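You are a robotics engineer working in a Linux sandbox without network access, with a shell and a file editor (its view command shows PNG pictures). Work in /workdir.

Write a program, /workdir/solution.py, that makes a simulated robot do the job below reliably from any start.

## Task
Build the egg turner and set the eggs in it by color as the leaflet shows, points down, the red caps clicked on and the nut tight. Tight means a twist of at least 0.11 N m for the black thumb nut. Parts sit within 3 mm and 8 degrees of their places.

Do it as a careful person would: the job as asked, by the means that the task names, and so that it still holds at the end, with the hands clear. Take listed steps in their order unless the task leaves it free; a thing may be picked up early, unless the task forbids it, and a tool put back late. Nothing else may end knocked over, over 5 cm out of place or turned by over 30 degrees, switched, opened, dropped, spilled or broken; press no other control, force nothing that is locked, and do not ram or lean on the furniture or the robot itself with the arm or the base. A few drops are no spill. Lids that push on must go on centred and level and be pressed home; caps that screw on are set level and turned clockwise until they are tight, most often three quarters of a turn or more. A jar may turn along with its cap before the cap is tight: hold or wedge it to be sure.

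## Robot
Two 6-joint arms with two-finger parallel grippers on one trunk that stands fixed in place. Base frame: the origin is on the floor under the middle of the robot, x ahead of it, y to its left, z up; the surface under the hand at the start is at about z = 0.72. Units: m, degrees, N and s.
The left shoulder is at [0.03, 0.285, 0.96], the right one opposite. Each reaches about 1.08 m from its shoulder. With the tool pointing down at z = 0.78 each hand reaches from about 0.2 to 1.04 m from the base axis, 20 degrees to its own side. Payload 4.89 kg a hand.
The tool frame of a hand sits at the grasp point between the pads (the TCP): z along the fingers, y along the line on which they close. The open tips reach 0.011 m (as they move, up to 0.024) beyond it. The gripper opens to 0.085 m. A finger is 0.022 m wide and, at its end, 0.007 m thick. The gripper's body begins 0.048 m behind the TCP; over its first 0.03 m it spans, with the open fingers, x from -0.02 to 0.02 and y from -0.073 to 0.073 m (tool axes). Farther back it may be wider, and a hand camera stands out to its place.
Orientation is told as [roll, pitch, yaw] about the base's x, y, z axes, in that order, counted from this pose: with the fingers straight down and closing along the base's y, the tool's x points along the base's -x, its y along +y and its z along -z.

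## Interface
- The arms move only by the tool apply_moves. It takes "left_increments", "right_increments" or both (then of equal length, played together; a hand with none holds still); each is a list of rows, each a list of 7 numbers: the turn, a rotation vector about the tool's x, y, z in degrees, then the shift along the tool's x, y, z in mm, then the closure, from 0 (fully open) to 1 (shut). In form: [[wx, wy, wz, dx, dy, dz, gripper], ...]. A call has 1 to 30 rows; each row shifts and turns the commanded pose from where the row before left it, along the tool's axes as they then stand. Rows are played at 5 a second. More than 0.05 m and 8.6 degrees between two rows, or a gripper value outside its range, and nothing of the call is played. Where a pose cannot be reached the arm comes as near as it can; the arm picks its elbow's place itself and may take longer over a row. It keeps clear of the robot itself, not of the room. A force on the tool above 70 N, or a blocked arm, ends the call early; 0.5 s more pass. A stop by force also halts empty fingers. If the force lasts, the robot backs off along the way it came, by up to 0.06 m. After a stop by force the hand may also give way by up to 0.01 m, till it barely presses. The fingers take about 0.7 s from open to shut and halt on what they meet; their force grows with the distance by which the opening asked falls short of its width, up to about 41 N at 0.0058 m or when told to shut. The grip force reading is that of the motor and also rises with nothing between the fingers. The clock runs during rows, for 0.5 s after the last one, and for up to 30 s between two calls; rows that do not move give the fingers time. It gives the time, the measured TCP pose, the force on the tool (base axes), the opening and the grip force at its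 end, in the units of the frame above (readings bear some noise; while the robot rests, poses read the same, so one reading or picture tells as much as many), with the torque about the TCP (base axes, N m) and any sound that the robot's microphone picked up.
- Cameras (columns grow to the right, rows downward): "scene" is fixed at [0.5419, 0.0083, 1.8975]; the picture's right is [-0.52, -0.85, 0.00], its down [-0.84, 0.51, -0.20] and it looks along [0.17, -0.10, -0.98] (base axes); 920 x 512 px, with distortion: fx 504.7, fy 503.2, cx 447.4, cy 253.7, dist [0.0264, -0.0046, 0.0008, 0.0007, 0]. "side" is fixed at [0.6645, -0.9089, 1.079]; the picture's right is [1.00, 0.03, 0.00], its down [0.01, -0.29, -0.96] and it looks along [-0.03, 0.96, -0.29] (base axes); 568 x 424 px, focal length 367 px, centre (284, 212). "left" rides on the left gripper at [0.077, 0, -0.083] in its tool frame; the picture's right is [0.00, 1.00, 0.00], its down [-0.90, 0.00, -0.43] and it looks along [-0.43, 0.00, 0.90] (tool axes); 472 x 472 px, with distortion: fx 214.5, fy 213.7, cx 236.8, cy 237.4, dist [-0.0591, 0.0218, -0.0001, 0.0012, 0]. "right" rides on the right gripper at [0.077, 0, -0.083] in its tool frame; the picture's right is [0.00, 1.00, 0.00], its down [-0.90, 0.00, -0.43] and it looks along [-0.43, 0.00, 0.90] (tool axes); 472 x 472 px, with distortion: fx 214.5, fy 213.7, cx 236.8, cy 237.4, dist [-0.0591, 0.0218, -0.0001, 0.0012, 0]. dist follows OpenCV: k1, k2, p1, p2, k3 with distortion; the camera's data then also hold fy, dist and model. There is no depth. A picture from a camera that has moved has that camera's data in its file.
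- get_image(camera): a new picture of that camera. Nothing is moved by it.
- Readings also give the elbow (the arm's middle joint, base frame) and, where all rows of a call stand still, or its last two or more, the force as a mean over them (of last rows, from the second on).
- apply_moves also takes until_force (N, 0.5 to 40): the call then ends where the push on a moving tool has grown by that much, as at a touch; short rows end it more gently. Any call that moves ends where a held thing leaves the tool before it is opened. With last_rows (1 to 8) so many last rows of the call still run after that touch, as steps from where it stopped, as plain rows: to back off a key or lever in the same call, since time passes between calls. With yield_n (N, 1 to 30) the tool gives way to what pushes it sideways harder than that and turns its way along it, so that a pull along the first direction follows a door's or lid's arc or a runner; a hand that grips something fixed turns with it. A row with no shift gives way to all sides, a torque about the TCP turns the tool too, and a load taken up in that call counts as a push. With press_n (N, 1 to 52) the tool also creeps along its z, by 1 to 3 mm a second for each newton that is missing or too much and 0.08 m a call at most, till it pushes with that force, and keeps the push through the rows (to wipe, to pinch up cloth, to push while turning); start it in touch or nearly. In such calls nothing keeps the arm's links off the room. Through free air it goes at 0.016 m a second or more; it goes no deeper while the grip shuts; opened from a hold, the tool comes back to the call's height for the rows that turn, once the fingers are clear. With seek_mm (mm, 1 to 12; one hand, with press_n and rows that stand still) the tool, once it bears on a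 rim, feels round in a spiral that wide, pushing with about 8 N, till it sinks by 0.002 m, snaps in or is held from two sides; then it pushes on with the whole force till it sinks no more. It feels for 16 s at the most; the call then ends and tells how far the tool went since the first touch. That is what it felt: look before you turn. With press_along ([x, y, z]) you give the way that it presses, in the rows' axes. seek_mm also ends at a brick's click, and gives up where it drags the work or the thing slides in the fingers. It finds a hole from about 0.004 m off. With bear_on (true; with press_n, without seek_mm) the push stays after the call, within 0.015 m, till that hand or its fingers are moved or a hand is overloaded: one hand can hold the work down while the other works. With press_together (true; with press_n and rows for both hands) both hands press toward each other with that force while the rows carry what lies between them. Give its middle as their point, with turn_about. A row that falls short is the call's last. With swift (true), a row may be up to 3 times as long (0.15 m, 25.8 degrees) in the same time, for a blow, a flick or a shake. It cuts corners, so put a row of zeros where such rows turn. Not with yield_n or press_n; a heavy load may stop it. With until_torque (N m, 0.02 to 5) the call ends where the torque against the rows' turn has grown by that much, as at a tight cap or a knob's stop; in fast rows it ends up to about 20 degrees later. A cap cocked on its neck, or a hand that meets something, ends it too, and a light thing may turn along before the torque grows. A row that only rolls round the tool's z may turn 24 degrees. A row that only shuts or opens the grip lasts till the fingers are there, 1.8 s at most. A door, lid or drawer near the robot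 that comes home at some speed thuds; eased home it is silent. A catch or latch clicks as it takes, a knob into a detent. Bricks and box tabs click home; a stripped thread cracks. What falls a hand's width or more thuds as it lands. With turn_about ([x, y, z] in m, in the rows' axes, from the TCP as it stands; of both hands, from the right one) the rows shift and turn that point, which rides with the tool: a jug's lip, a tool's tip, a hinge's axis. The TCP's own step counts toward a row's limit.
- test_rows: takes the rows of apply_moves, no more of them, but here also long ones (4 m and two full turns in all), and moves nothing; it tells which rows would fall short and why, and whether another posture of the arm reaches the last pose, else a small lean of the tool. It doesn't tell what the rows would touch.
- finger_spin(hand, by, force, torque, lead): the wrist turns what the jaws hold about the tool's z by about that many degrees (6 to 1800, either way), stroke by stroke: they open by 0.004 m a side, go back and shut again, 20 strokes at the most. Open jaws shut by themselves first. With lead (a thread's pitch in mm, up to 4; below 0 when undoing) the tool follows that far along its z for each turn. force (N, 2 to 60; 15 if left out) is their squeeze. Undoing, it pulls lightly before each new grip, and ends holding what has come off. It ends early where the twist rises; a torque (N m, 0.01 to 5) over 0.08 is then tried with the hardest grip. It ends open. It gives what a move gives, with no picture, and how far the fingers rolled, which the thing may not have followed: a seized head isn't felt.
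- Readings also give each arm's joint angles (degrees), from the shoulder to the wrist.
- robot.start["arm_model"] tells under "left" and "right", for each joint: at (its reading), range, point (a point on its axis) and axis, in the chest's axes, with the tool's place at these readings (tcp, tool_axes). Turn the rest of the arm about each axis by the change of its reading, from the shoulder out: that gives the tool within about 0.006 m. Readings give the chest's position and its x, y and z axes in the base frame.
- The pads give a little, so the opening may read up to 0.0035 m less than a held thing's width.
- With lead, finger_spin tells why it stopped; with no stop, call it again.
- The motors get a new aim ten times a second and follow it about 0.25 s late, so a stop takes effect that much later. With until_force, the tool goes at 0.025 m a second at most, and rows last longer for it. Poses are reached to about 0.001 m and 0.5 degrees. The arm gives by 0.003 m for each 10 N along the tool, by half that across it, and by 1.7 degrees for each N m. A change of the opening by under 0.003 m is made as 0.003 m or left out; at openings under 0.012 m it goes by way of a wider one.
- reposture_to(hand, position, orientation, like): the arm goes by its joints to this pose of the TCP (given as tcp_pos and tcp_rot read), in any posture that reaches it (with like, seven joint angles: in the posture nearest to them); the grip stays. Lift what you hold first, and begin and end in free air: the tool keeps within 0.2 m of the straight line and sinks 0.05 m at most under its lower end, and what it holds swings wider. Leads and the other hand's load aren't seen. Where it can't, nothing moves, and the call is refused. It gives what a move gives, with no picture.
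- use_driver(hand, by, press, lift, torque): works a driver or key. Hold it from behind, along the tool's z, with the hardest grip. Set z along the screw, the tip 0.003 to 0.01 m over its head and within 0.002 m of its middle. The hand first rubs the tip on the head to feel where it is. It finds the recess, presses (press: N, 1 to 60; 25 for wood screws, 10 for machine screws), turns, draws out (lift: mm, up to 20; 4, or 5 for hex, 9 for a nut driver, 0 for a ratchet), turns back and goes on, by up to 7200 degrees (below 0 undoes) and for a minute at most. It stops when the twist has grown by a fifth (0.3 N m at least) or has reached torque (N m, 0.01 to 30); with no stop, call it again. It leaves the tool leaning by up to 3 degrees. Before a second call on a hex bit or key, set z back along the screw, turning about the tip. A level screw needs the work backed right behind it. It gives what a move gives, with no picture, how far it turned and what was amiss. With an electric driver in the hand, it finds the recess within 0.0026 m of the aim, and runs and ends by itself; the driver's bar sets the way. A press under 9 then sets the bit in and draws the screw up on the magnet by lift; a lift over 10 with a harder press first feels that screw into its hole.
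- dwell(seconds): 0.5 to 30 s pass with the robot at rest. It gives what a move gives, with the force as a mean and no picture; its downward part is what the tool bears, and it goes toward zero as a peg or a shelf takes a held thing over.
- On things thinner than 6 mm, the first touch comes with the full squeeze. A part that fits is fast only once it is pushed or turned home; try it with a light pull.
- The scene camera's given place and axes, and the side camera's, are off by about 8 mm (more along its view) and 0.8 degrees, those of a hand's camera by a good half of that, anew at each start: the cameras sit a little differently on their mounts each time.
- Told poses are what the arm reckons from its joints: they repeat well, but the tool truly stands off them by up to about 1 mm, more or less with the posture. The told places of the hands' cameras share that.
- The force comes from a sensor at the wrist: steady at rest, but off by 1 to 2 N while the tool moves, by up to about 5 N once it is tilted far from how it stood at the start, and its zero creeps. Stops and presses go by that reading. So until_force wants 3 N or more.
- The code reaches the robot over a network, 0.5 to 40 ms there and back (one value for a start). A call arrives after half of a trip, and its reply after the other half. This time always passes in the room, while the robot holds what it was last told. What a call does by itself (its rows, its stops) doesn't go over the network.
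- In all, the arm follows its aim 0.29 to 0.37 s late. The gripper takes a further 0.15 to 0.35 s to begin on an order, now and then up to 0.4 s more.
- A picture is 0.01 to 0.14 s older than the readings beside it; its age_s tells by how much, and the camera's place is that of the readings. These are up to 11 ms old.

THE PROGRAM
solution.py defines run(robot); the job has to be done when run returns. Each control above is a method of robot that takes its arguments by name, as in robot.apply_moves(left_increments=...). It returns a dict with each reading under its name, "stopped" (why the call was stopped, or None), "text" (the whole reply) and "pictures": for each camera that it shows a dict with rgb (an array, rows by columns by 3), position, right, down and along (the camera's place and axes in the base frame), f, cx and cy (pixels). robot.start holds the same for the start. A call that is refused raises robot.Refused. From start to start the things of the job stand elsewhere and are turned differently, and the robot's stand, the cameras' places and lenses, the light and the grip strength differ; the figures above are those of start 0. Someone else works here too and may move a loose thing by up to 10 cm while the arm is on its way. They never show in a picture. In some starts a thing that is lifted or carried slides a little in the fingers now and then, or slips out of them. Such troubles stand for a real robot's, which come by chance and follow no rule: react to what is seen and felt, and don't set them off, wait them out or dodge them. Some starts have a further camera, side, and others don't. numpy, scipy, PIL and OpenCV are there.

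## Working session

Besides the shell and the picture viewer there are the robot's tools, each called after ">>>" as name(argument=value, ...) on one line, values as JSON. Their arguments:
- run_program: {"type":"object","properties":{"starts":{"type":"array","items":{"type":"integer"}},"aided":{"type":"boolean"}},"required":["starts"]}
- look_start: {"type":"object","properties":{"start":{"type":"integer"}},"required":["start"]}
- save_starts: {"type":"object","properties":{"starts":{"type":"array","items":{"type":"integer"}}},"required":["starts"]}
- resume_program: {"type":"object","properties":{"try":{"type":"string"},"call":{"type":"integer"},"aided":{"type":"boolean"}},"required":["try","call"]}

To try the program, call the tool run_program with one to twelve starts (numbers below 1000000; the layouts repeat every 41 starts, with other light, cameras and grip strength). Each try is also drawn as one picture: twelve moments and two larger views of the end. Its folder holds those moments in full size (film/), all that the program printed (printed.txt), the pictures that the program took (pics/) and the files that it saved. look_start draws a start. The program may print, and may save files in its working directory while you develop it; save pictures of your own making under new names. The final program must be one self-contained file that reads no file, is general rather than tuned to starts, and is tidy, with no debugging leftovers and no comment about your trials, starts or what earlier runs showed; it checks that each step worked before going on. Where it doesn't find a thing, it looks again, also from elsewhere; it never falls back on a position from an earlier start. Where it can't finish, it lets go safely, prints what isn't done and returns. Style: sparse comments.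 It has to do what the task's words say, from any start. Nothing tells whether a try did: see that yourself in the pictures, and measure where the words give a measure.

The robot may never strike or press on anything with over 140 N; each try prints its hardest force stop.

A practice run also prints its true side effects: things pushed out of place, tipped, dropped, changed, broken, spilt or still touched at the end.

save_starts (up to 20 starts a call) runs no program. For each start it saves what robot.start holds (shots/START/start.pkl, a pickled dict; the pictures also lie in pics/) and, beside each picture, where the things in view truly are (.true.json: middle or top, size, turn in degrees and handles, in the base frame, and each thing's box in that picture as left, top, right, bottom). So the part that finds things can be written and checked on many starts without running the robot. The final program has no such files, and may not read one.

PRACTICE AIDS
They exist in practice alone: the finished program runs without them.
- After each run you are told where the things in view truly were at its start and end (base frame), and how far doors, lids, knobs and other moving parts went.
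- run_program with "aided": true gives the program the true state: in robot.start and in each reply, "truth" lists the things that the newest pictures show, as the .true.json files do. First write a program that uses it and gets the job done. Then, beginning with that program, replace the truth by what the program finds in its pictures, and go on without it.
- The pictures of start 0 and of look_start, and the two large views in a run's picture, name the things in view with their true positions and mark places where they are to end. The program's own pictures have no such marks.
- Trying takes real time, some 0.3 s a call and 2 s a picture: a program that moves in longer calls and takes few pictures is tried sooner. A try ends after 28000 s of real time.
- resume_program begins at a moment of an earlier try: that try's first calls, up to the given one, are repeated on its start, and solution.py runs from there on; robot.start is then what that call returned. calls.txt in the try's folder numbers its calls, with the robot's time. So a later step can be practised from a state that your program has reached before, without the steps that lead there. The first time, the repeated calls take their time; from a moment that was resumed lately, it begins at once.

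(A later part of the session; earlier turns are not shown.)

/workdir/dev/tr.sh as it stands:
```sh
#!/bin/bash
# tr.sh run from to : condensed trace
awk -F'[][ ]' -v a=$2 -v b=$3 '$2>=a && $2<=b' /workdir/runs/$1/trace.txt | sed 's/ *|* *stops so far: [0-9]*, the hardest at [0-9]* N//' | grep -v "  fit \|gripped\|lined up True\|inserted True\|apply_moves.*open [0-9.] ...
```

```bash
cd /workdir; cat src/f_plan.py
```

```text
# ---------------------------------------------------------------- planning

SAG = 8.0
BULK = Shape([Box((-17, 17), (-17, 17), (-34, 4), MOUNT), Box((-64, -36), (-16, 16), (-122, -84)),
              Tube(42, (-140, -120)), Tube(48, (-200, -170))], step=8.0).points


@functools.lru_cache(None)
def hand_points(opening):
    """Points on the pads' edges and on the rest of the hand."""
    h, d = opening / 2, finger_drop(opening)
    pads = Shape([Box((-11, 11), (s * h, s * (h + 7.5)), (d - 26.5, d + 11)) for s in (1, -1)], step=4.0).points
    corners = np.array(list(itertools.product((-11, 11), (-h - 7.5, -h, h, h + 7.5), (d + 11,))))
    backs = [(x, s * (h + 8 + 0.36 * up), d + 11 - up) for x in (-9, 0, 9) for s in (1, -1) for up in (3, 7, 11, 15)]
    rest = gripper_shape(opening).points
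    return np.vstack([pads, corners, backs]), np.vstack([rest[rest[:, 2] < d - 5.9][::2], BULK])


def gap_to(P, things, most):
    """The least distance from the points to the things, if under most."""
    lo, hi = P.min(0), P.max(0)
    for thing in things:
        middle = thing.middle
        if norm(middle - np.clip(middle, lo, hi)) < thing.shape.radius + most:
            local = apply(inv(thing.at), P)
            near = ((local > thing.shape.lo - most) & (local < thing.shape.hi + most)).all(1)
            if near.any():
                most = min(most, thing.shape.distance(local[near]).min())
    return most


def hand_gap(arm, T, opening, things, most=12.0, load=None):
    """How near the hand, its wrist and its load come to the things and the table."""
    pads, rest = (apply(T, P) for P in hand_points(round(opening)))
    joints = arm.solve(T)[3][:3]
    if pads[:, 2].min() < TABLE - 1:
        return -1.0
    gap = min(most, rest[:, 2].min() - TABLE, joints[:, 2].min() - TABLE - 70)
    gap = gap_to(joints, things, gap + 70) - 70
    return gap_to(np.vstack([pads, rest] + ([] if load is None else [apply(T, load)])), things, gap)


class Pinch:
    """A way to take a thing: the middle of the grip and the closing direction (None: any across its axis) in the
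    thing's axes, its width, how far the tips should pass the middle, the height on it that they stay above, and how
    far the pads stand aside."""

    def __init__(self, middle, across, width, bite, floor, cost=0.0, aside=0.0):
        self.middle, self.across, self.width = np.array(middle, float), across, width
        self.bite, self.floor, self.cost, self.aside = bite, floor, cost, aside


PINCHES = {CRADLE: [Pinch((0, 0, 4), Y, 14, 3, 1.2), Pinch((0, 0, 4), Z, 8, 3, 0)],
           BAR: [Pinch((0, 0, 15), Y, 6, 7, 9.2)] + [Pinch((0, 0, z), X, 40, 5, 9.2, cost=z - 5) for z in (15, 20)]
           + [Pinch((x, 0, 4), Y, 14, 3, 1.2, cost=6) for x in (-66, 66)],
           MOTOR: [Pinch((0, 0, 40), Y, 30, 14, 22), Pinch((0, 0, 40), X, 40, 14, 22)],
           CAP: [Pinch((0, 0, 8), None, 16, 5, 2.5)], NUT: [Pinch((0, 0, 7), None, 26, 5, 2.2)],
           **{kind: [Pinch((0, 0, 0), None, 43, 9, -28)] for kind in EGGS}}

# Good enough to get a thing out of an awkward place, but not to fit it.
MAKESHIFTS = {CRADLE: [Pinch((s * RING_X, 0, 4), turn(Z * yaw) @ Y, 46, 3, 1.2, cost=8 + abs(yaw) / 15)
                       for s in (1, -1) for yaw in (0, 25, -25, 45, -45)]
              + [Pinch((s * LINK_X, 0, z), Y, 18, 8, 9, cost=10) for s in (1, -1) for z in (20, 36)]
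              + [Pinch((s * RING_X, y, 4), Z, 8, 3, 0, cost=10) for s in (1, -1) for y in (20, -20)],
              BAR: [Pinch((x, 0, 3.5), Y, 14, 3, 1, cost=10) for x in (-95, -40, 40, 95)]
              + [Pinch((x, 0, 3.5), Z, 7, 4, 0, cost=8) for x in (-85, -50, 50, 85)],
              MOTOR: [Pinch((0, 0, z), way, width, 7, 2, cost=6)
                      for z in (12, 26, 44) for way, width in ((Y, 30), (X, 40))]
              + [Pinch((0, 0, 70), None, 6, 5, 59, cost=12)],
              CAP: [Pinch((0, 0, 8), None, 16, bite, 2.5, cost=8, aside=x)
                    for x, bite in ((7.5, 3), (-7.5, 3), (0, -2))],
              NUT: [Pinch((0, 0, 7), None, 26, bite, 2.2, cost=8, aside=x)
                    for x, bite in ((7.5, 3), (-7.5, 3), (0, -1))],
              **{kind: [Pinch((0, 0, 0), Z, 57, 9, -28, cost=20)]
                 + [Pinch((0, 0, 0), None, 43, bite, -28, cost=cost, aside=x)
                    for x, bite, cost in ((6, 6, 12), (-6, 6, 12), (0, 3, 12), (0, -2.5, 24))] for kind in EGGS}}


def closing_directions(thing, pinch):
    R = thing.at[:3, :3]
    if pinch.across is not None:
        ways = [R @ pinch.across]
    elif thing.lean < 20 or thing.lean > 160:
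        ways = [unit(np.cross(turn(Z * yaw) @ X, R[:, 2])) for yaw in range(0, 180, 15)]
    else:
        level = unit(np.cross(Z, R[:, 2]))
        ways = [turn(R[:, 2] * roll) @ level for roll in ((0, 15, -15, 30, -30) if thing.shape.round else (0,))]
    return [s * way for way in ways if abs(way[2]) < thing.kind.slant for s in (1, -1)]


def grasps(thing, fitting):
    """Tool poses in which the jaws can close on the thing, each with its pinch and a cost."""
    leans = (4, 8, 13, 19, 26) + (() if fitting else (33, 40, 47))
    pitches = [0] + [s * lean for lean in leans for s in (1, -1)] if thing.lean < 20 else range(-60, 43, 6)
    for pinch in PINCHES[thing.kind] + ([] if fitting else MAKESHIFTS.get(thing.kind, [])):
        tip = finger_drop(pinch.width) + 11
        corners = np.array(list(itertools.product((-11, 11), (-pinch.width / 2 - 7.5, pinch.width / 2 + 7.5), (tip,))))
        for y, pitch in itertools.product(closing_directions(thing, pinch), pitches):
            z = turn(y * -pitch) @ unit(y * y[2] - Z)
            R = np.array([np.cross(y, z), y, z]).T
            middle, back = apply(thing.at, pinch.middle) + pinch.aside * R[:, 0], tip - pinch.bite
            for up, floor in ((Z, TABLE + 1.2), (thing.at[:3, 2], thing.at[:3, 2] @ thing.at[:3, 3] + pinch.floor)):
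                if z @ up < -0.2:
                    back = max(back, (floor - ((middle + corners @ R.T) @ up).min()) / -(z @ up))
            if back <= tip - min(pinch.bite, 5 if thing.shape.round else -4.5):
                yield pose(middle - back * z, R), pinch, pinch.cost + angle(z, -Z) / 6


def hold_of(T, thing):
    """How a thing lies in the tool's axes. A round one is spun so that its y points along the tool's y, or its x."""
    hold = inv(T) @ thing.at
    x, y = hold[int(abs(hold[1, 2]) < 0.7), :2]
    return hold if thing.kind.period else hold @ flat(0, 0, 0, np.degrees(np.arctan2(-x, y)))


class Goal:
    """Where a thing is to go: seats to choose from, on a base or in the room, and the height of the first touch."""

    fitted = False

    def __init__(self, base, seats, entry, steepest=70.0):
        self.base, self.seats, self.entry, self.steepest = base, seats, entry, steepest

    def pose(self, index):
        return self.base.at @ self.seats[index] if self.base else self.seats[index]


class Plan:
    def __init__(self, cost, arm, thing, pinch, grasp, opening):
        self.cost, self.arm, self.thing, self.pinch, self.grasp, self.opening = cost, arm, thing, pinch, grasp, opening


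def reach_cost(arm, T, lift=30.0):
    """None if the arm can't come down on T from above, else a cost that grows near the end of its reach."""
    (slack, roll, _, joints), above = arm.solve(T), arm.solve(raised(T, lift))[0]
    near_body = any(x < (290 if arm.sign * y < -90 else 225) for x, y, _ in joints[:3])
    if min(slack, above) < 1.5 or abs(roll) > 168 or near_body:
        return None
    return max(0.0, 14 - min(slack, above)) / 3 + max(0.0, abs(roll) - 100) / 50


def column_gap(arm, T, opening, things, most, height):
    gap = most
    for h in np.arange(0, height, 12.0):
        gap = hand_gap(arm, backed(T, h), opening, things, gap)
        if gap < 0:
            break
    return gap


def best_place(arm, thing, hold, goal, width, things, roll=0.0, limit=np.inf):
    """The cheapest of the goal's poses for a thing held in that way: its cost, its index and the opening to let go."""
    options, best = [], (limit, None, None)
    free_roll = 70 if norm((thing.middle - goal.pose(0)[:3, 3])[:2]) > 40 else 12
    for index in range(len(goal.seats)):
        T = goal.pose(index) @ inv(hold)
        lean = angle(T[:3, 2], -Z)
        cost = reach_cost(arm, T, goal.entry + 5) if lean <= goal.steepest and abs(T[2, 1]) < thing.kind.slant else None
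        if cost is not None:
            options.append((cost + lean / 6 + abs(arm.solve(T)[1] - roll) / free_roll, index, T))
    for cost, index, T in sorted(options, key=lambda option: option[0]):
        if cost >= best[0]:
            break
        for extra, spare in ((0.0, 12), (1.0, 7)):
            gap = column_gap(arm, T, width + spare, things, 4.0, 50)
            if gap > 0.8 and cost + extra + (4 - gap) < best[0]:
                best = cost + extra + (4 - gap), index, width + spare
            if gap > 3:
                break
    return best


def best_plan(arms, candidates, goal, scene, limit=60.0):
    """The cheapest way for one of the arms to bring one of the things to the goal. Arms maps each to a cost."""
    options, best = [], None
    for thing in candidates:
        for (T, pinch, cost), arm in itertools.product(grasps(thing, goal.fitted), arms):
            reach = reach_cost(arm, T)
            if reach is not None:
                roll = arm.solve(T)[1]
                way = abs(roll - arm.solve(arm.now)[1]) / 70 + norm(T[:3, 3] - arm.now[:3, 3]) / 400
                failed = sum(within(T, blocked, 14, degrees) for blocked in scene.blocked for degrees in (15, np.inf))
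                cost += reach + arms[arm] + way + 5 * failed
                lean = abs(angle(T[:3, 2], -thing.at[:3, 2]) - angle(goal.seats[0][:3, 2], Z))
                if lean <= goal.steepest + 1:
                    options.append((cost + lean / 6, cost, arm, thing, pinch, T, roll))
    hopeless = set()
    for least, cost, arm, thing, pinch, T, roll in sorted(options, key=lambda option: option[0]):
        hold = hold_of(T, thing)
        key = (arm, pinch, *np.round(hold[:3, :3] * 40).ravel())
        if least >= limit:
            break
        if key in hopeless:
            continue
        others = scene.besides(thing)
        for extra, spare in ((0.0, 16), (1.5, 9)):
            gap = column_gap(arm, T, pinch.width + spare, others, 7.0, 85)
            total = cost + extra + 0.8 * (7 - gap)
            if gap > 1.2 and hand_gap(arm, T, pinch.width + spare, [thing], 2.0) > 1.0 and total + least - cost < limit:
                place, index, _ = best_place(arm, thing, hold, goal, pinch.width, others, roll, limit - total)
                if index is not None:
                    best, limit = Plan(total + place, arm, thing, pinch, T, pinch.width + spare), total + place
                elif best is None:
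                    hopeless.add(key)
            if gap > 6:
                break
    return best


def can_take(arms, thing, scene):
    others = scene.besides(thing)
    return any(reach_cost(arm, T) is not None and column_gap(arm, T, pinch.width + 9, others, 2.0, 85) > 1.2
               for (T, pinch, _), arm in itertools.product(grasps(thing, False), arms))


def free_cups(scene, egg):
    for board in scene.of(BOARD):
        for xy in CUPS:
            p = np.array([*xy, EGG_IN_CUP])
            if gap_to(apply(board.at, [p]), scene.besides(egg, board), 25.0) >= 25:
                yield board, p


@functools.lru_cache(None)
def leaning_in_cup(lean):
    """The pose of an egg that leans so in a cup, from that of an upright one: as low as the rim lets it."""
    rim, R = circle((0, 0, 24 - EGG_IN_CUP), 18, 2.0)[0], turn(Y * lean)
    poses = (pose((x, 0, z), R) for z in np.arange(0, 8, 0.25) for x in sorted(np.arange(-6, 6.1, 0.25), key=abs))
    return next(T for T in poses if EGG_SHAPE.distance(apply(inv(T), rim)).min() > -0.05)


def free_spots(scene, thing, rest, effort, yaws):
    """Goals on clear patches of the table for a thing that rests so and is turned by one of the yaws."""
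    points, others = apply(rest, thing.shape.few), scene.besides(thing)
    corners = apply(rest, [thing.shape.lo, thing.shape.hi])
    grid = [np.array([x, y, TABLE]) for x in range(400, 1000, 35) for y in range(-600, 800, 35)]
    for p in sorted((p for p in grid if scene.on_table(p, 60)), key=effort):
        if gap_to(np.array([p + 10 * Z]), others, 45.0) >= 45:
            seats = [T @ rest for T in (flat(*p, yaw) for yaw in yaws) if gap_to(apply(T, points), others, 20.0) >= 20
                     and all(scene.on_table(q, 25) for q in apply(T, corners))]
            if abs(rest[2, 2]) < 0.9 and not thing.kind.period:
                seats += [T @ HALF_TURN for T in seats]
            if seats:
                yield Goal(None, seats, 5)


def route(arm, goal, things, lowest=0):
    """Poses from where the hand is to the goal: up, across as low as is clear of the things, and down."""
    start = arm.now
    opening = max(arm.opening, OPEN * (1 - arm.closure))
    load = apply(arm.hold, arm.held.shape.few) if arm.held else None
    ends = min(hand_gap(arm, T, opening, things, 18.0, load) for T in (start, goal))
    best = (-np.inf, None)
    for rise, pull in sorted(itertools.product(range(lowest, 300, 25), (0, 90, 180)), key=lambda o: o[0] + o[1]):
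        z = max(start[2, 3], goal[2, 3]) + rise
        first = start if rise == 0 and start[2, 3] > z - 40 else arm.within_reach(raised(start, z - start[2, 3]))
        last = goal if rise == 0 and goal[2, 3] > z - 150 else arm.within_reach(raised(goal, z - goal[2, 3]))
        fine, path = [], []
        for step, out in ((14.0, fine), (45.0, path)):
            across = arm.between(first, last, step, step / 5.5)
            bow = pull * np.sin(np.pi * np.arange(1, len(across) + 1) / len(across))
            out += [shifted(T, -X * b) for T, b in zip(across, bow)]
        gap = 18.0
        for T in fine + (arm.between(last, goal, 14.0) if last is not goal else []):
            gap = hand_gap(arm, T, opening, things, gap, load)
            if gap <= best[0]:
                break
        if gap > best[0]:
            up = arm.between(start, first) + [first] if first is not start else []
            down = [last] + arm.between(last, goal) if last is not goal else []
            best = gap, up + path + down
            if gap > min(16.0, ends - 0.5) and (gap > 8 or rise >= 50):
                break
    return best[1]


def low_route(arm, goal, scene, cell=11.0):
    """Poses that go round what is tall and keep the load so low that it can't fall far, yet high enough not to
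    catch on anything if it slides in the fingers. None if there is no such way."""
    start, load, middle = arm.now, apply(arm.hold, arm.held.shape.few), apply(arm.hold, arm.held.shape.centre)
    ends = np.array([apply(T, middle)[:2] for T in (start, goal)])
    first, last, things = arm.coordinates(start), arm.coordinates(goal), scene.besides(arm.held)

    def room(T, most):
        return hand_gap(arm, raised(T, 9 - SAG), arm.opening, things, most, load)

    spare = np.array([room(start, 9.0), room(goal, 9.0)])

    def lift(T, far, height):
        """How far a pose, that far from either end, has to go up to be clear."""
        wanted = min(9.0, *(spare + 0.45 * far))
        while height < 150 and (gap := room(raised(T, height), wanted)) < wanted - 0.01:
            height += max(wanted - gap, 1.0 + max(0.0, height - 30) / 3)
        return height

    def joined_up(poses):
        return [T for A, B in zip([start] + poses, poses + [goal]) for T in arm.between(A, B, 15.0, 5.0)]

    @functools.lru_cache(None)
    def lowest(node):
        p = ends[0] + cell * np.array(node)
        far = norm(ends - p)
        R = arm.pose_at(first + (last - first) * far[0] / max(far.sum(), 1e-6))[:3, :3]
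        T = pose(np.r_[p - (R @ middle)[:2], TABLE - (load @ R[2]).min()], R)
        margin = far.min() - 30
        if not scene.on_table(p, min(70.0, margin)) or not arm.reaches(raised(T, 20), min(-2.0, margin)):
            return np.inf, T
        height = lift(T, far, SAG)
        return height, raised(T, height)

    target = tuple(np.round((ends[1] - ends[0]) / cell).astype(int))
    queue, paths = [(0.0, 0.0, ((0, 0),))], {}
    while queue and target not in paths:
        _, cost, path = heapq.heappop(queue)
        if paths.setdefault(path[-1], path) is path:
            for step in itertools.product((-1, 0, 1), repeat=2):
                node = (path[-1][0] + step[0], path[-1][1] + step[1])
                if node not in paths and lowest(node)[0] < 150:
                    new = cost + np.hypot(*step) * (1 + (lowest(node)[0] / 24) ** 2 + max(0.0, lowest(node)[0] - 38))
                    heapq.heappush(queue, (new + norm(np.subtract(node, target)), new, path + (node,)))
    if target not in paths:
        return None
    poses = [start] + joined_up([lowest(node)[1] for node in paths[target][1:-1]])
    heights, needs = [], []
    for T in poses:
        turns = np.array([norm(difference(T, end)[3:]) for end in (start, goal)])
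        heights.append(apply(T, middle)[2])
        needs.append(heights[-1] + lift(T, np.maximum(norm(ends - apply(T, middle)[:2]), 0.6 * turns), 0.0))
    return joined_up([raised(T, by) for T, by in zip(poses, ndimage.maximum_filter1d(needs, 3) - heights)])
```

```bash
cd /workdir; cat src/g_job.py
```

```text
# ---------------------------------------------------------------- the job

ANY_YAW = range(0, 360, 15)
HOVER = 70.0
EGG_SQUEEZE = 3.0
CAP_PUSH = 50.0
NUT_TWIST, NUT_PITCH = 0.16, 1.0
TRIM = stiffness((1, 1, 0.15, 0.02, 0.02, 0.2))


class Mishap(Exception):
    """Something went wrong that another attempt may mend."""


class Step(Goal):
    """A part and its seat in the frame. Caps and the nut are done only once they are fast as well."""

    fitted = True

    def __init__(self, name, kind, frame, place, yaws, entry, steepest=70.0):
        super().__init__(frame, [flat(*place, yaw) for yaw in yaws], entry, steepest)
        self.name, self.kind, self.thing = name, kind, None
        self.fast, self.checked = kind not in (CAP, NUT), False

    @property
    def done(self):
        return bool(self.thing) and self.fast

    def holds(self, thing):
        if thing.kind is not self.kind or (self.kind is CRADLE and thing.at[:3, 0] @ self.base.at[:3, 0] < 0):
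            return False
        above = np.clip(thing.at[2, 3] - self.pose(0)[2, 3], 0, 0 if self.fast else 7.5)
        return alike(self.kind, thing.at, raised(self.pose(0), above), 3, 10 if self.kind in (CAP, NUT) else 5.5)


def leaflet_steps(frame):
    slots = list(enumerate(SLOTS, 1))
    return ([Step(f"cradle {n}", CRADLE, frame, (0, y, CRADLE_SEAT), [0], 42) for n, y in slots]
            + [Step("motor", MOTOR, frame, (LINK_X, POCKET_Y, MOTOR_SEAT), [90, -90], 14),
               Step("link bar", BAR, frame, (LINK_X, 0, BAR_SEAT), [90, -90], 18)]
            + [Step(f"cap {n}", CAP, frame, (LINK_X, y, BAR_TOP), ANY_YAW, 10) for n, y in slots]
            + [Step("thumb nut", NUT, frame, (LINK_X, POCKET_Y, BAR_TOP), ANY_YAW, 10, steepest=4.5)]
            + [Step(f"{side} {kind.name}", kind, frame, (x, y, CRADLE_SEAT + EGG_IN_RING), ANY_YAW, 14.5)
               for kind, y in zip(EGGS[::-1], SLOTS[::-1]) for side, x in (("back", RING_X), ("front", -RING_X))])


def centred(hold, pinch, kind):
    """How a thing lies in the hand once the jaws have squared and centred it."""
    if pinch.across is not None:
        way = hold[:3, :3] @ pinch.across
        R = turn(swing(way, Y * np.sign(way[1])))
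    else:
        R = np.eye(3) if kind in EGGS else turn(swing(hold[:3, 2], hold[:3, 2] * (1, 0, 1)))
    R = R @ hold[:3, :3]
    return pose(apply(hold, pinch.middle) * (1, 0, 1) - R @ pinch.middle, R)


def carried_low(thing):
    """Eggs break if they fall far; the motor and the nut would pass over them and over the open cups."""
    return thing.kind in EGGS or (thing.kind in (MOTOR, NUT) and thing.lean < 20)


class Job:
    def __init__(self, robot):
        self.robot, self.scene, self.steps = robot, Scene(), []
        self.arms = [Arm(robot, side) for side in ("left", "right")]
        self.active, self.headroom, self.searches, self.just_measured = self.arms[0], 0, collections.Counter(), False

    # ------------------------------------------------------------ getting about

    def park(self, arm):
        goal = hand_pose((420, arm.sign * 680, 1020), arm.sign * 30)
        if norm((arm.now - goal)[:3, 3]) > 40:
            arm.play(route(arm, goal, self.scene.besides(arm.held), self.headroom))

    def travel(self, arm, goal):
        self.active = arm
        self.park(self.arms[arm is self.arms[0]])
        for again in range(2):
            low = arm.held and carried_low(arm.held) and not again and low_route(arm, goal, self.scene)
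            stopped = arm.play(low or route(arm, goal, self.scene.besides(arm.held), self.headroom))
            self.check_hold(arm)
            if not stopped or within(arm.now, goal, 10, 5):
                return
            self.headroom = min(self.headroom + 50, 100)
        raise Mishap("the way was blocked")

    def check_hold(self, arm):
        if arm.held and arm.opening < arm.gripped - 1.5:
            thing, arm.held = arm.held, None
            arm.rise(50)
            self.find_again(thing)
            raise Mishap(f"the {thing.kind.name} slipped out")

    # ------------------------------------------------------------ looking

    def look_from(self, x, left_y, right_y, z):
        paths = [arm.between(arm.now, arm.within_reach(hand_pose((x, y, z)), 20))
                 for arm, y in zip(self.arms, (left_y, right_y))]
        self.arms[0].play(paths[0], (self.arms[1], paths[1]))
        return [arm.look() for arm in self.arms]

    def outlook(self, arm, spot, height, roll, pitch=0.0):
        """A pose from which the arm's camera looks down on a spot, as near to it as is in reach and clear."""
        out = unit((spot - arm.shoulder) * (1, 1, 0))
        load = apply(arm.hold, arm.held.shape.few) if arm.held else None
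        aim = hand_pose((*spot[:2], TABLE + 30), np.degrees(np.arctan2(out[1], out[0])) + roll, pitch)
        for back in range(0, 400, 20):
            T = shifted(aim, (height - 30) * aim[:3, 2] / aim[2, 2] - back * out)
            if arm.reaches(T, 10) and hand_gap(arm, T, OPEN, self.scene.besides(arm.held), 20.0, load) > 15:
                break
        return arm.within_reach(T, 10)

    def inspect(self, spot, height, rolls=(-80, 0, 80), pitch=12.0, arm=None):
        """Pictures of a spot from several sides."""
        holding = [a for a in self.arms if a.held]
        arm = arm or min(holding or self.arms, key=lambda a: norm((self.outlook(a, spot, height, 0)[:3, 3] - spot)[:2])
                         + 50 * (a is not self.active) + norm(spot - a.shoulder) / 20)
        if not arm.held:
            arm.shape_jaws(OPEN)
        views = []
        for roll in rolls[::-1 if arm.solve(arm.now)[1] > 0 else 1]:
            self.travel(arm, self.outlook(arm, spot, height, roll, pitch))
            views.append(arm.look())
        return views

    def measure_frame(self, views):
        """Adds close views of the frame from both hands. False if it isn't the frame after all."""
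        x, y, _ = self.scene.frame.middle
        views += self.look_from(x, y + 300, y - 350, 1060)
        for arm in self.arms[::-1]:
            close = self.inspect(self.scene.frame.middle - 10 * X, 195, (-70, 0, 70), 0.0, arm)
            if not self.scene.calibrate(arm.camera, [v for v in views if v.camera is arm.camera] + close):
                arm.camera.fix = np.eye(4)
                arm.rise(150)
                return False
            views.append(close[1])
        return True

    def survey(self):
        scene, pictures = self.scene, self.robot.start["pictures"]
        views = [View(pictures[arm.side], arm.camera, arm.opening) for arm in self.arms if arm.side in pictures]
        for stand in ((520, 330, -200, 1080), (700, 250, -150, 1120), (600, 600, 100, 1120), (600, 0, -500, 1120)):
            views += self.look_from(*stand)
            if scene.find_frame(views) and self.measure_frame(views) and scene.find_table(views):
                break
        else:
            raise Mishap("the frame wasn't found on the table")
        scene.gather(views)
        self.steps = leaflet_steps(scene.frame)
        self.search(scene.frame.middle)

    def search(self, near):
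        """Looks for what is missing, first near a place and then farther and farther from it, twice at most."""
        scene = self.scene
        grid = [np.array([x, y, TABLE]) for x in range(400, 1101, 175) for y in range(-800, 1100, 230)]
        seats = [Thing(s.kind, raised(s.pose(0), h)) for s in self.steps if not s.thing for h in (0, 5)[:2 - s.fast]]
        for spot in [near] + sorted(filter(scene.on_table, grid), key=lambda p: norm(p - near)):
            earlier = min((self.searches[kind] for kind in scene.missing()), default=2)
            if earlier >= 2:
                return
            views = self.inspect(spot, (200, 150)[earlier])
            for base in [scene.frame] + scene.of(BOARD):
                if norm(base.middle - spot) < 250:
                    scene.follow(base, views)
            scene.gather(views, spot, [t for t in seats if norm(t.middle - spot) < 200])
        self.searches.update(scene.missing())

    def take_bearings(self):
        """Finds out where the frame and the board stand now; either may have been pushed."""
        self.active.rise(max(0.0, TABLE + 170 - self.active.now[2, 3]))
        for base in [self.scene.frame] + self.scene.of(BOARD):
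            if not any(self.scene.follow(base, self.inspect(base.middle, height, (-50, 50))) for height in (200, 300)):
                base.lost = base.kind is BOARD
        self.just_measured = True
        self.search(self.scene.frame.middle)

    def find_again(self, thing):
        thing.lost, thing.base, self.searches[thing.kind] = True, None, 0
        self.search(thing.middle)

    def examine(self, egg):
        """Measures from close by how an egg leans. False if it had to be searched for."""
        views = self.inspect(egg.middle, 120, (-90, -30, 30, 90), 0.0)
        fit = self.scene.match(egg, views, self.scene.covers(views, egg), doubt=4)
        if fit.sharp < 0.6:
            self.find_again(egg)
            return False
        self.scene.move(egg, fit.at)
        return True

    # ------------------------------------------------------------ taking things

    def plan(self, things, goal, arms=None):
        costs = {arm: 4.0 * (arm is not self.active) for arm in arms or self.arms}
        return best_plan(costs, things, goal, self.scene)

    def sight(self, arm, thing):
        """Looks at a thing that is about to be taken. False if it isn't there."""
        prior = stiffness((8, 8, 0.6, 3, 3, 6)) if thing.kind in EGGS else FLAT
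        return self.scene.refit(thing, [arm.look()], prior, 6) is not False

    def approach(self, plan, goal):
        """Brings the hand over the thing and plans anew on what it sees there, till the plan stands."""
        arm, thing = plan.arm, plan.thing
        for _ in range(4):
            arm.shape_jaws(plan.opening)
            self.travel(arm, arm.within_reach(backed(plan.grasp, HOVER), 1.0))
            before = thing.at
            if not self.sight(arm, thing):
                self.find_again(thing)
                if thing.lost or not alike(thing.kind, before, thing.at, 4, 8):
                    raise Mishap(f"the {thing.kind.name} wasn't where it had been")
                self.travel(arm, arm.within_reach(backed(plan.grasp, HOVER), 1.0))
            old, plan = plan, self.plan([thing], goal, [arm])
            if plan is None and alike(thing.kind, before, thing.at, 2, 7):
                old.grasp = shifted(old.grasp, (thing.middle - apply(before, thing.shape.centre)) * (1, 1, 0))
                return old
            if plan is None:
                break
            if within(old.grasp, plan.grasp, 15, 20):
                return plan
        raise Mishap(f"no way to take the {thing.kind.name} showed")

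    def pick(self, plan):
        arm, thing, pinch = plan.arm, plan.thing, plan.pinch
        arm.shape_jaws(plan.opening)
        heights = [HOVER - 5, *np.arange(HOVER - 15, -1, -5)]
        arm.play([arm.within_reach(backed(plan.grasp, h), 1.0) for h in heights], until_force=5)
        before, trouble = thing.at, None
        if arm.now[2, 3] - plan.grasp[2, 3] > 3:
            trouble = "the fingers met something over the"
        elif self.sight(arm, thing) and not alike(thing.kind, before, thing.at, 3, 8):
            trouble = "the hand had to come again for the"
        else:
            arm.jaws(pinch.width - EGG_SQUEEZE if thing.kind in EGGS else 0)
            if abs(arm.opening - pinch.width) > (1.8 if thing.kind in EGGS else 2.2):
                arm.jaws(plan.opening)
                trouble = "the fingers missed the"
        if trouble:
            self.scene.blocked.append(plan.grasp)
            thing.misses += 1
            arm.rise(HOVER)
            self.find_again(thing)
            raise Mishap(f"{trouble} {thing.kind.name}")
        arm.held, arm.hold = thing, centred(hold_of(arm.now, thing), pinch, thing.kind)
        arm.gripped, thing.base, thing.misses = arm.opening, None, 0
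        arm.rise(4 if carried_low(thing) else 40)
        self.check_hold(arm)
        self.slid(arm, arm.look())

    def slid(self, arm, view):
        """Whether the thing has slid in the fingers; if so, notes how it lies now."""
        thing, axes = arm.held, arm.now[:3, :3]
        covers = self.scene.covers([view], thing)
        kept = Fit(thing, [view], stiffness((0.3, 0.15, 0.2, 0.1, 0.3, 0.1), axes), 1.5, covers)
        slides = [(0, 0, 0), (0, 5, 0), (0, 10, 0), (0, 16, 0), (4, 0, 0), (-4, 0, 0), (0, 0, 10), (0, 0, -10)]
        fits = [Fit(Thing(thing.kind, moved(thing.at, np.r_[axes @ (x, 0, z), axes @ Y * roll])), [view],
                    stiffness((1.5, 0.15, 1.5, 0.2, 5, 0.2), axes), 4, covers)
                for x, z, roll in slides[:1 if kept.sharp > 0.7 else None]]
        best = max(fits, key=lambda fit: fit.sharp - 0.01 * norm(fit.thing.middle - thing.middle))
        across = norm(np.cross(best.thing.middle - thing.middle, unit(thing.middle - view.eye)))
        if best.sharp < max(0.45, kept.sharp + 0.12) or (across < 0.7 and within(best.at, thing.at, np.inf, 2.5)):
            return False
        thing.at, arm.hold = best.at, inv(arm.now) @ best.at
        return True

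    # ------------------------------------------------------------ putting them down

    def aim(self, arm, seat, height):
        return arm.within_reach(raised(seat, height) @ inv(arm.hold), 0.5)

    def height(self, arm, seat):
        return arm.held.middle[2] - apply(seat, arm.held.shape.centre)[2]

    def line_up(self, arm, goal, index):
        """Looks at the thing in the hand and at its seat, and brings it right over the seat. False if either has
        moved so far that the way there needs planning again."""
        for _ in range(3):
            before, view = self.aim(arm, goal.pose(index), 0), arm.look()
            self.slid(arm, view)
            if goal.base and self.scene.refit(goal.base, [view], TRIM, 3) is False and not self.just_measured:
                raise Mishap(f"the {goal.base.kind.name} seems to have moved")
            if not within(before, self.aim(arm, goal.pose(index), 0), 6, 4):
                return False
            T = self.aim(arm, goal.pose(index), goal.entry + 3)
            settled = norm((T - arm.now)[:2, 3]) < 1.5 and arm.now[2, 3] - T[2, 3] < SAG
            arm.go(T, 10)
            self.check_hold(arm)
            if settled:
                break
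        return True

    def lower(self, arm, seat):
        """Lowers the thing till it bears. Gives its height over the seat."""
        top = self.height(arm, seat)
        deepest = -1.6 if arm.held.kind in EGGS else -3.1
        heights = np.r_[np.arange(top - 3, 5, -3.0), np.arange(min(top - 1, 4.5), deepest, -1.5)]
        arm.play([self.aim(arm, seat, h) for h in heights], until_force=5)
        self.check_hold(arm)
        return self.height(arm, seat)

    def insert(self, arm, goal, index):
        """Brings the thing down into its seat, feeling for the way in if it stops short. False if it isn't in;
        an egg is left wherever it comes to bear."""
        kind, seat, fitted = arm.held.kind, goal.pose(index), goal.fitted
        short, earlier = {CAP: 5.0, NUT: 8.0}.get(kind, 2.0) if fitted else 6.0, len(arm.heard)
        if self.lower(arm, seat) > short and fitted and kind not in EGGS:
            arm.press(10, 5, seek_mm=3)
            self.check_hold(arm)
        if self.height(arm, seat) > short + 1:
            return kind in EGGS
        if fitted and kind is CAP:
            arm.press(CAP_PUSH, 10)
            goal.fast = "snap" in arm.heard[earlier:]
        elif fitted and kind is NUT:
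            arm.spin(360, NUT_TWIST, NUT_PITCH)
        elif fitted and kind not in EGGS and self.slid(arm, arm.look()):
            return alike(kind, arm.held.at, seat, 2.5, 3)
        return True

    def put(self, arm, goal, width):
        thing, scene, hover = arm.held, self.scene, goal.entry + (SAG if arm.held.kind in EGGS else 15)
        for _ in range(4):
            roll = arm.solve(arm.now)[1]
            _, index, opening = best_place(arm, thing, arm.hold, goal, width, scene.besides(thing), roll)
            if index is None:
                raise Mishap(f"the {thing.kind.name} lies badly in the hand")
            self.travel(arm, self.aim(arm, goal.pose(index), hover))
            if self.line_up(arm, goal, index):
                if self.insert(arm, goal, index):
                    break
                arm.rise(max(0.0, hover - self.height(arm, goal.pose(index))))
        else:
            raise Mishap(f"the {thing.kind.name} didn't go in")
        arm.held, thing.base, self.just_measured = None, goal.base, False
        scene.move(thing, raised(goal.pose(index), 5 * (thing.kind is NUT and goal.fitted)))
        arm.jaws(opening)
        arm.rise(55)
        self.confirm(arm, thing)

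    def confirm(self, arm, thing):
        """Checks that a thing just let go of is where it was left; if not, finds out where it is."""
        before = thing.at
        shows = self.scene.refit(thing, [arm.look()], stiffness((1, 1, 0.3, 1, 1, 1)), 3)
        if shows is False or not alike(thing.kind, before, thing.at, 2.3, 4):
            self.find_again(thing)

    def carry(self, plan, goal):
        plan = self.approach(plan, goal)
        self.pick(plan)
        self.put(plan.arm, goal, plan.pinch.width)

    def step_for(self, thing):
        return next(s for s in self.steps if s.kind is thing.kind and s.thing in (None, thing))

    def stopovers(self, thing):
        """Places to set a thing down on its way to its seat, the handiest first."""
        target, kind = self.step_for(thing).pose(0), thing.kind

        def effort(p):
            return max(norm(p - arm.shoulder) for arm in self.arms) + norm(p - target[:3, 3]) / 3

        if kind in EGGS:
            cups = sorted(free_cups(self.scene, thing), key=lambda cup: effort(apply(cup[0].at, cup[1])))
            for lean in (0, 30, 60, 90, 120):
                for board, p in cups if lean == 0 or lean < thing.lean + (-25 if thing.base else 25) else ():
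                    yield Goal(board, [flat(*p, yaw) @ leaning_in_cup(lean) @ spin for yaw in ANY_YAW
                                       for spin in (np.eye(4), HALF_TURN)[:1 + (lean > 0)]], 14.5)
            return
        turns = np.array(sorted(range(-180, 180, 15), key=abs))
        for rest in sorted(kind.rests + kind.tips, key=lambda rest: angle(rest[:3, 2], Z)):
            lean = angle(rest[:3, 2], Z)
            yaws = yaw_of(target) + turns[:13 if kind is CRADLE and thing.lean < 20 else None]
            if lean > max(20, thing.lean - 20):
                yaws = turns[:5] - np.degrees(np.arctan2(-rest[1, 2], -rest[0, 2]))
            if lean < thing.lean + 25:
                yield from itertools.islice(free_spots(self.scene, thing, rest, effort, yaws), 6)

    def rearrange(self, thing):
        """Moves a thing to where, and turns it so that, it can be taken for its seat. False if there is no way."""
        leaned = thing.lean > 20
        if thing.kind in EGGS and (not self.examine(thing) or (leaned and thing.lean < 20)):
            return True
        for stopover in self.stopovers(thing) if can_take(self.arms, thing, self.scene) else ():
            at, thing.at = thing.at, stopover.pose(0)
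            onward = angle(at[:3, 2], Z) > 20 or self.plan([thing], self.step_for(thing))
            thing.at = at
            plan = onward and self.plan([thing], stopover)
            if plan:
                self.carry(plan, stopover)
                return True
        return False

    def set_down(self, arm):
        """Empties the hand: onto a free place if one is in reach, else straight down onto what is below."""
        thing, width = arm.held, arm.gripped + 0.5
        try:
            for stopover in self.stopovers(thing):
                if best_place(arm, thing, arm.hold, stopover, width, self.scene.besides(thing))[1] is not None:
                    self.put(arm, stopover, width)
                    break
        except Mishap as mishap:
            print(f"setting down the {thing.kind.name}: {mishap}")
        if arm.held:
            self.let_go(arm)
            self.find_again(thing)

    def let_go(self, arm):
        fall = arm.held.points[:, 2].min() - TABLE + 3
        arm.play([raised(arm.now, -h) for h in np.arange(0, max(fall, 1), 3.0)], until_force=4)
        arm.held = None
        arm.jaws(arm.gripped + 12)
        arm.rise(70)

    # ------------------------------------------------------------ making fast

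    def over(self, step, opening, tips):
        """The arm, and its most upright pose, that has the fingertips at that height on the axis of the step's seat."""
        spot, others = apply(step.pose(0), Z * tips), self.scene.besides(step.thing)
        for pitch, roll, arm in itertools.product((0, 1, 2, 3, 4, 6, 9, 13), (0, 45, -45, 90, -90),
                                                  sorted(self.arms, key=lambda a: a is not self.active)):
            out = spot - arm.shoulder
            T = hand_pose(spot, np.degrees(np.arctan2(out[1], out[0])), pitch) @ pose(R=turn(Z * roll))
            T = T @ pose(-Z * (finger_drop(opening) + 11))
            if reach_cost(arm, T, 22) is not None and column_gap(arm, T, opening, others, 2.0, 30) > 1:
                return arm, T
        raise Mishap(f"the {step.name} is out of reach")

    def come_over(self, step, opening, tips):
        arm, T = self.over(step, opening, tips)
        arm.shape_jaws(opening)
        self.travel(arm, arm.within_reach(raised(T, 35), 1.0))
        self.scene.refit(step.base, [arm.look()], TRIM, 3)
        return self.over(step, opening, tips)

    def click(self, step):
        """Pushes a cap home with the shut fingertips."""
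        arm, T = self.come_over(step, 0, 16)
        earlier = len(arm.heard)
        arm.play([arm.within_reach(raised(T, h), 0.5) for h in (25, 15, *np.arange(10, -3, -1.5))], until_force=5)
        arm.press(CAP_PUSH, 12)
        eased = arm.now[2, 3] - T[2, 3]
        arm.rise(50)
        step.fast = "snap" in arm.heard[earlier:] or eased < 1

    def tighten(self, step):
        """Runs the nut down its stud till it takes the twist."""
        arm, T = self.come_over(step, 38, 4.5)
        arm.play([arm.within_reach(raised(T, h), 0.5) for h in np.arange(25, -1, -5)], until_force=5)
        for _ in range(3):
            stopped = arm.spin(1020, NUT_TWIST, NUT_PITCH)
            if stopped:
                break
            arm.jaws(38)
            arm.go(T, 10)
        arm.jaws(38)
        arm.rise(55)
        self.scene.move(step.thing, step.pose(0))
        self.confirm(arm, step.thing)
        step.fast = "rose to the torque" in stopped and step.thing.at[2, 3] < step.pose(0)[2, 3] + 2

    # ------------------------------------------------------------ the steps

    def take_stock(self, step):
        """Notes whether the step's seat holds its part."""
        step.thing = next((t for t in self.scene.besides(*(a.held for a in self.arms)) if step.holds(t)), None)
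        if step.thing:
            step.thing.base = step.base
            self.scene.move(step.thing, step.thing.at)
        elif step.kind in (CAP, NUT):
            step.fast = False

    def attempt(self, step):
        if step.thing:
            return self.click(step) if step.kind is CAP else self.tighten(step)
        free = [t for t in self.scene.besides(*(s.thing for s in self.steps)) if t.kind in PINCHES]
        column = np.vstack([apply(raised(step.pose(0), h), step.kind.shape.few) for h in (0, 15)])
        in_the_way = [t for t in free if gap_to(column, [t], 2.0) < 2]
        things = in_the_way or [t for t in free if t.kind is step.kind]
        if not things:
            self.search(self.scene.frame.middle)
            raise Mishap(f"no {step.kind.name} was found")
        plan = self.plan([t for t in things if t.kind is step.kind and t.lean < 20 and t.misses < 2], step)
        neighbours = [t for t in free if t not in things and gap_to(t.points, things, 25.0) < 25]
        if plan:
            self.carry(plan, step)
        elif not any(map(self.rearrange, things + neighbours)):
            things[0].misses = 0
            self.scene.blocked.clear()
            self.find_again(things[0])
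            raise Mishap(f"no {step.kind.name} can be reached")

    def dare(self, step, action, *arguments):
        """Does something toward a step; after a mishap the hands are left empty."""
        try:
            return action(*arguments)
        except (Mishap, self.robot.Refused) as mishap:
            print(f"{step.name}: {mishap}")
            if self.active.held:
                self.set_down(self.active)
                self.take_bearings()
            return True

    def stand_eggs(self):
        """Stands lying eggs in the board's cups, where they can't roll and aren't fenced in later."""
        for step in self.steps:
            for _ in range(3):
                lying = [t for t in self.scene.of(step.kind) if t.kind in EGGS and t.lean > 20]
                if not lying or not self.dare(step, self.rearrange, lying[0]):
                    break

    def build(self):
        for step in self.steps:
            for _ in range(12):
                if step.done:
                    break
                self.dare(step, self.attempt, step)
                self.take_stock(step)
            if not step.done and step.kind not in EGGS:
                return

    def review(self):
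        """Looks at the work from several sides. Eggs that lean and caps that stand proud are to be done again."""
        scene, popped = self.scene, any("pop" in arm.heard for arm in self.arms)
        views = self.inspect(scene.frame.middle, 170, pitch=22.0)
        scene.follow(scene.frame, views)
        for step in [s for s in self.steps if s.done and not s.kind.period]:
            thing = step.thing
            fit = scene.match(thing, views, scene.covers(views, thing), NEAR, 3)
            if fit.sharp > 0.5 and fit.seen > 0.5 and (thing.kind not in EGGS or step.holds(fit.thing)):
                scene.move(thing, fit.at)
            elif thing.kind in EGGS:
                self.examine(thing)
            if thing.kind in EGGS:
                self.take_stock(step)
            elif thing.kind is CAP and not step.checked and (popped or thing.at[2, 3] > step.pose(0)[2, 3] + 0.5):
                step.fast, step.checked = False, True

    def work(self):
        self.survey()
        self.stand_eggs()
        for _ in range(3):
            self.build()
            done = [s for s in self.steps if s.done]
            self.review()
            if all(s.done for s in done):
                break

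    def finish(self):
        for arm in sorted(self.arms, key=lambda a: a is not self.active):
            if arm.held:
                self.let_go(arm)
            self.park(arm)
        left = [s.name for s in self.steps if not s.done or not s.holds(s.thing)] if self.steps else ["everything"]
        print("not done: " + ", ".join(left) if left else "the egg turner is built and loaded")


def run(robot):
    job = Job(robot)
    try:
        job.work()
    except Exception as error:
        print(f"stopped: {error!r}")
    job.finish()
```

```bash
cd /workdir; dev/tr.sh 031_start1011 230 345 | head -120
```

```text
[237 687.0]  lowered to 1.2 brown egg [-36.66 105.2   43.84] lean [ 0.1  -0.15]
[240 689.6]  put brown egg [-36.95 105.21  42.55] lean [-0.31 -0.06]
[240 689.6] === ATTEMPT back blue egg
[242 692.8]  pick left cost 0.4 at [520.14  27.33 761.13] lean 0 roll -2 thing lean 0
[252 726.4]  lowered to -0.8 blue egg [37.47 35.36 41.77] lean [-0.28  0.06]
[255 729.2]  put blue egg [37.58 35.51 42.58] lean [-0.07 -0.26]
[255 729.2] === ATTEMPT front blue egg
[257 732.3]  pick left cost 0.7 at [ 708.62 -203.5   770.14] lean 1 roll 6 thing lean 2
[265 759.2]  SLID [-3.03  0.03 -1.15] [-0.01 -4.37  0.  ]
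[265 759.2]  lined up False blue egg [-33.79  34.46  66.34] lean [-0.11 -4.41]
[269 763.7]  lowered to 16.4 blue egg [-36.89  34.96  58.96] lean [ 0.2  -0.23]
[272 766.3]  put blue egg [-37.91  34.65  42.57] lean [0.15 0.05]
[272 766.3] === ATTEMPT back white egg
[274 769.1]  pick left cost 0.7 at [716.34 -45.05 771.08] lean 2 roll 10 thing lean 2
[279 776.3]  SLID [ 1.62  0.07 -0.01] [ 0.02  9.97 -0.  ]
[283 787.5]  lowered to 1.1 white egg [ 37.8  -34.57  43.65] lean [-0.07 -0.17]
[286 790.1]  put white egg [ 37.3  -34.55  42.66] lean [-0.42  0.35]
[286 790.1] === ATTEMPT front white egg
[288 793.5]  pick left cost 0.7 at [441.53 -55.69 761.5 ] lean 2 roll 9 thing lean 2
[296 812.5]  SLID [ 0.38 -0.01  2.46] [0.02 1.97 0.  ]
[298 816.7]  lowered to -1.0 white egg [-37.05 -34.93  41.58] lean [0.11 0.17]
[301 819.4]  put white egg [-37.64 -34.63  42.55] lean [-0.35 -0.23]
[301 819.4] === REVIEW
[323 852.7]    cradle 1 True cradle [ -0.19 -34.65  20.11] lean [0.25 0.07] yaw 0.1
[323 852.7]    cradle 2 True cradle [ 0.13 34.83 20.04] lean [0.06 0.09] yaw 0.0
[323 852.7]    cradle 3 True cradle [ -0.35 102.86  19.97] lean [-3.19  0.07] yaw 0.3
[323 852.7]    motor True motor [  75.41 -105.79    7.95] lean [ 1.03 -0.53] yaw -90.0
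[323 852.7]    link bar True link bar [75.46 -0.64 65.98] lean [ 0.15 -0.61] yaw -90.1
[323 852.7]    cap 1 False cap [ 73.55 -35.26  73.68] lean [-0.06  0.61]
[323 852.7]    cap 2 False cap [75.4  35.17 73.54] lean [-0.    0.15]
[323 852.7]    cap 3 False cap [ 74.29 105.36  74.75] lean [ 0.51 -0.23]
[323 852.7]    thumb nut True thumb nut [  74.09 -104.52   72.97] lean [0.54 1.38]
[323 852.7]    back brown egg True brown egg [ 36.51 105.09  42.57] lean [-2.5  -2.63]
[323 852.7]    front brown egg True brown egg [-37.41 105.15  42.77] lean [-3.01  2.97]
[323 852.7]    back blue egg True blue egg [37.54 35.15 42.97] lean [-1.48 -1.58]
[323 852.7]    front blue egg False None
[323 852.7]    back white egg False None
[323 852.7]    front white egg True white egg [-38.1  -34.93  43.16] lean [-2.95 -1.2 ]
[323 852.7] === ATTEMPT cap 1
[328 865.2] === ATTEMPT cap 2
[333 874.7] === ATTEMPT cap 3
[337 879.7]    apply_moves {'press_n': 50.0} z 833.6 F [-8.3, 0.2, 50.1] open 0.0 heard: snap
[338 884.2] === ATTEMPT front blue egg
[338 884.2] == REARRANGE blue egg [655.98 184.7  764.87] lean 94
```

```bash
cd /workdir; cat dev/m1.py; sed -n 1,400p runs/031_start1011/trace.txt | grep -n "^\[\(26[0-9]\|27[0-9]\|30[0-9]\|31[0-9]\|32[0-3]\) " | cut -c1-190 | head -90
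```

```text
import sys; sys.path.insert(0,'/workdir/dev'); from lib import *
log=getlog(sys.argv[1]); ims=[]
for k in map(int,sys.argv[3:]):
    r=unpack(log['calls'][k-1][2]); 
    for c,p in r['pictures'].items():
        im=(255*(p['rgb']/255.)**0.75).astype(np.uint8).copy(); cv2.putText(im,f'{k} {c}',(4,14),0,0.5,(255,255,0),1); ims.append(im)
grid(ims,int(sys.argv[2]))
215:[262 739.2]  gripped 42.0 force 4.7
216:[265 759.2]  SLID [-3.03  0.03 -1.15] [-0.01 -4.37  0.  ]
217:[265 759.2]    fit frame score 0.88 sharp 0.89 seen 0.26 moved [-0.05  0.2  -0.02] [ 0.    0.   -0.04]
218:[265 759.2]  lined up False blue egg [-33.79  34.46  66.34] lean [-0.11 -4.41]
219:[267 761.2]    fit frame score 0.86 sharp 0.87 seen 0.23 moved [ 0.24  0.06 -0.01] [ 0.    0.01 -0.  ]
220:[268 762.6]  lined up True blue egg [-36.79  35.16  60.06] lean [ 0.2  -0.23]
221:[269 762.6]    apply_moves {'until_force': 5} z 791.7 F [0.3, -0.5, -0.8] open 0.042 stopped in row 3 (left hand): the force on the tool changed by as much
222:[269 763.7]  lowered to 16.4 blue egg [-36.89  34.96  58.96] lean [ 0.2  -0.23]
223:[269 763.7]  inserted True blue egg [-36.89  34.96  58.96] lean [ 0.2  -0.23]
224:[272 766.3]    fit blue egg score 0.41 sharp 0.46 seen 1.00 moved [-0.91 -0.35 -0.03] [0.15 0.05 0.  ]
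225:[272 766.3]  put blue egg [-37.91  34.65  42.57] lean [0.15 0.05]
226:[272 766.3] === ATTEMPT back white egg
227:[274 769.1]    fit white egg score 0.55 sharp 0.56 seen 1.00 moved [11.94  7.81  0.08] [-0.75  0.8   0.07]
228:[274 769.1]  pick left cost 0.7 at [716.34 -45.05 771.08] lean 2 roll 10 thing lean 2
229:[275 769.1]    apply_moves {'until_force': 5} z 771.7 F [0.3, 0.1, 0.4] open 0.0588 
230:[276 773.6]    fit white egg score 0.49 sharp 0.49 seen 1.00 moved [-0.11 -0.07  0.02] [-2.4   1.48  0.86]
231:[279 776.3]  SLID [ 1.62  0.07 -0.01] [ 0.02  9.97 -0.  ]
232:[279 776.3]  gripped 43.5 force 9.2
252:[301 819.4]    fit white egg score 0.77 sharp 0.92 seen 1.00 moved [-0.64  0.37 -0.05] [-0.35 -0.23 -0.  ]
253:[301 819.4]  put white egg [-37.64 -34.63  42.55] lean [-0.35 -0.23]
254:[301 819.4] === REVIEW
255:[323 852.7]    cradle 1 True cradle [ -0.19 -34.65  20.11] lean [0.25 0.07] yaw 0.1
256:[323 852.7]    cradle 2 True cradle [ 0.13 34.83 20.04] lean [0.06 0.09] yaw 0.0
257:[323 852.7]    cradle 3 True cradle [ -0.35 102.86  19.97] lean [-3.19  0.07] yaw 0.3
258:[323 852.7]    motor True motor [  75.41 -105.79    7.95] lean [ 1.03 -0.53] yaw -90.0
259:[323 852.7]    link bar True link bar [75.46 -0.64 65.98] lean [ 0.15 -0.61] yaw -90.1
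260:[323 852.7]    cap 1 False cap [ 73.55 -35.26  73.68] lean [-0.06  0.61]
261:[323 852.7]    cap 2 False cap [75.4  35.17 73.54] lean [-0.    0.15]
262:[323 852.7]    cap 3 False cap [ 74.29 105.36  74.75] lean [ 0.51 -0.23]
263:[323 852.7]    thumb nut True thumb nut [  74.09 -104.52   72.97] lean [0.54 1.38]
264:[323 852.7]    back brown egg True brown egg [ 36.51 105.09  42.57] lean [-2.5  -2.63]
265:[323 852.7]    front brown egg True brown egg [-37.41 105.15  42.77] lean [-3.01  2.97]
266:[323 852.7]    back blue egg True blue egg [37.54 35.15 42.97] lean [-1.48 -1.58]
267:[323 852.7]    front blue egg False None
268:[323 852.7]    back white egg False None
269:[323 852.7]    front white egg True white egg [-38.1  -34.93  43.16] lean [-2.95 -1.2 ]
270:[323 852.7] === ATTEMPT cap 1
```

```bash
cd /workdir; dev/tr.sh 031_start1011 338 700 | head -80; cat runs/031_start1011/printed.txt | head -30
```

```text
[338 884.2] === ATTEMPT front blue egg
[338 884.2] == REARRANGE blue egg [655.98 184.7  764.87] lean 94
[348 900.7]  pick left cost 19.9 at [650.51 185.44 776.44] lean 30 roll 5 thing lean 94
[356 927.8] !!! MISHAP the egg board seems to have moved
[356 927.8] == SET DOWN
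[358 929.5] !!! MISHAP the egg board seems to have moved
[359 929.5]    apply_moves {'until_force': 4} z 776.6 F [-1.0, -0.3, 0.6] open 0.0423 stopped in row 6 (left hand): the force on the tool changed by as much
[361 934.3]  search [630.21 -55.32 771.17] ['blue egg']
[367 945.1]   add blue egg [636.85 -46.27 759.1 ] lean 15 yaw 9
[376 959.9] == BEARINGS [689.89 150.58] -0.010623323954563517
[376 959.9] === ATTEMPT front blue egg
[378 962.4]  pick left cost 2.7 at [637.96 -44.36 771.97] lean 11 roll 39 thing lean 14
[388 997.6]  lowered to -0.4 blue egg [-36.83  34.95  42.21] lean [ 0.01 -0.04]
[391 1000.2]  put blue egg [-37.07  35.42  42.56] lean [-0.03 -0.14]
[391 1000.2] === ATTEMPT back white egg
[393 1003.4]  pick left cost 8.8 at [726.17 116.52 776.52] lean 9 roll 29 thing lean 10
[402 1018.4]  lowered to -0.6 white egg [ 37.41 -34.98  41.99] lean [-0.   -0.19]
[405 1021.0]  put white egg [ 37.2  -34.81  42.59] lean [-0.03 -0.02]
[405 1021.0] === REVIEW
[411 1031.8]    cradle 1 True cradle [ -0.19 -34.65  20.11] lean [0.25 0.07] yaw 0.1
[411 1031.8]    cradle 2 True cradle [ 0.13 34.83 20.04] lean [0.06 0.09] yaw 0.0
[411 1031.8]    cradle 3 True cradle [ -0.35 102.86  19.97] lean [-3.19  0.07] yaw 0.3
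[411 1031.8]    motor True motor [  75.41 -105.79    7.95] lean [ 1.03 -0.53] yaw -90.0
[411 1031.8]    link bar True link bar [75.46 -0.64 65.98] lean [ 0.15 -0.61] yaw -90.1
[411 1031.8]    cap 1 True cap [ 74.14 -34.37  73.58] lean [0.06 1.44]
[411 1031.8]    cap 2 True cap [74.42 35.28 73.51] lean [-0.34 -0.16]
[411 1031.8]    cap 3 True cap [ 75.23 105.46  73.62] lean [1.07 0.12]
[411 1031.8]    thumb nut True thumb nut [  74.36 -104.61   72.88] lean [0.72 1.65]
[411 1031.8]    back brown egg True brown egg [ 37.7  105.06  42.37] lean [-2.5  -2.23]
[411 1031.8]    front brown egg True brown egg [-36.18 105.14  42.68] lean [-3.68  2.82]
[411 1031.8]    back blue egg True blue egg [36.43 35.19 42.84] lean [-1.37 -0.65]
[411 1031.8]    front blue egg True blue egg [-37.41  35.07  42.85] lean [-2.18 -0.22]
[411 1031.8]    back white egg True white egg [ 36.8  -34.44  42.95] lean [-0.32  0.33]
[411 1031.8]    front white egg True white egg [-37.21 -34.36  42.96] lean [-2.57 -1.27]
[412 1038.5] END cpu 201
front blue egg: the egg board seems to have moved
setting down the blue egg: the egg board seems to have moved
the egg turner is built and loaded
```

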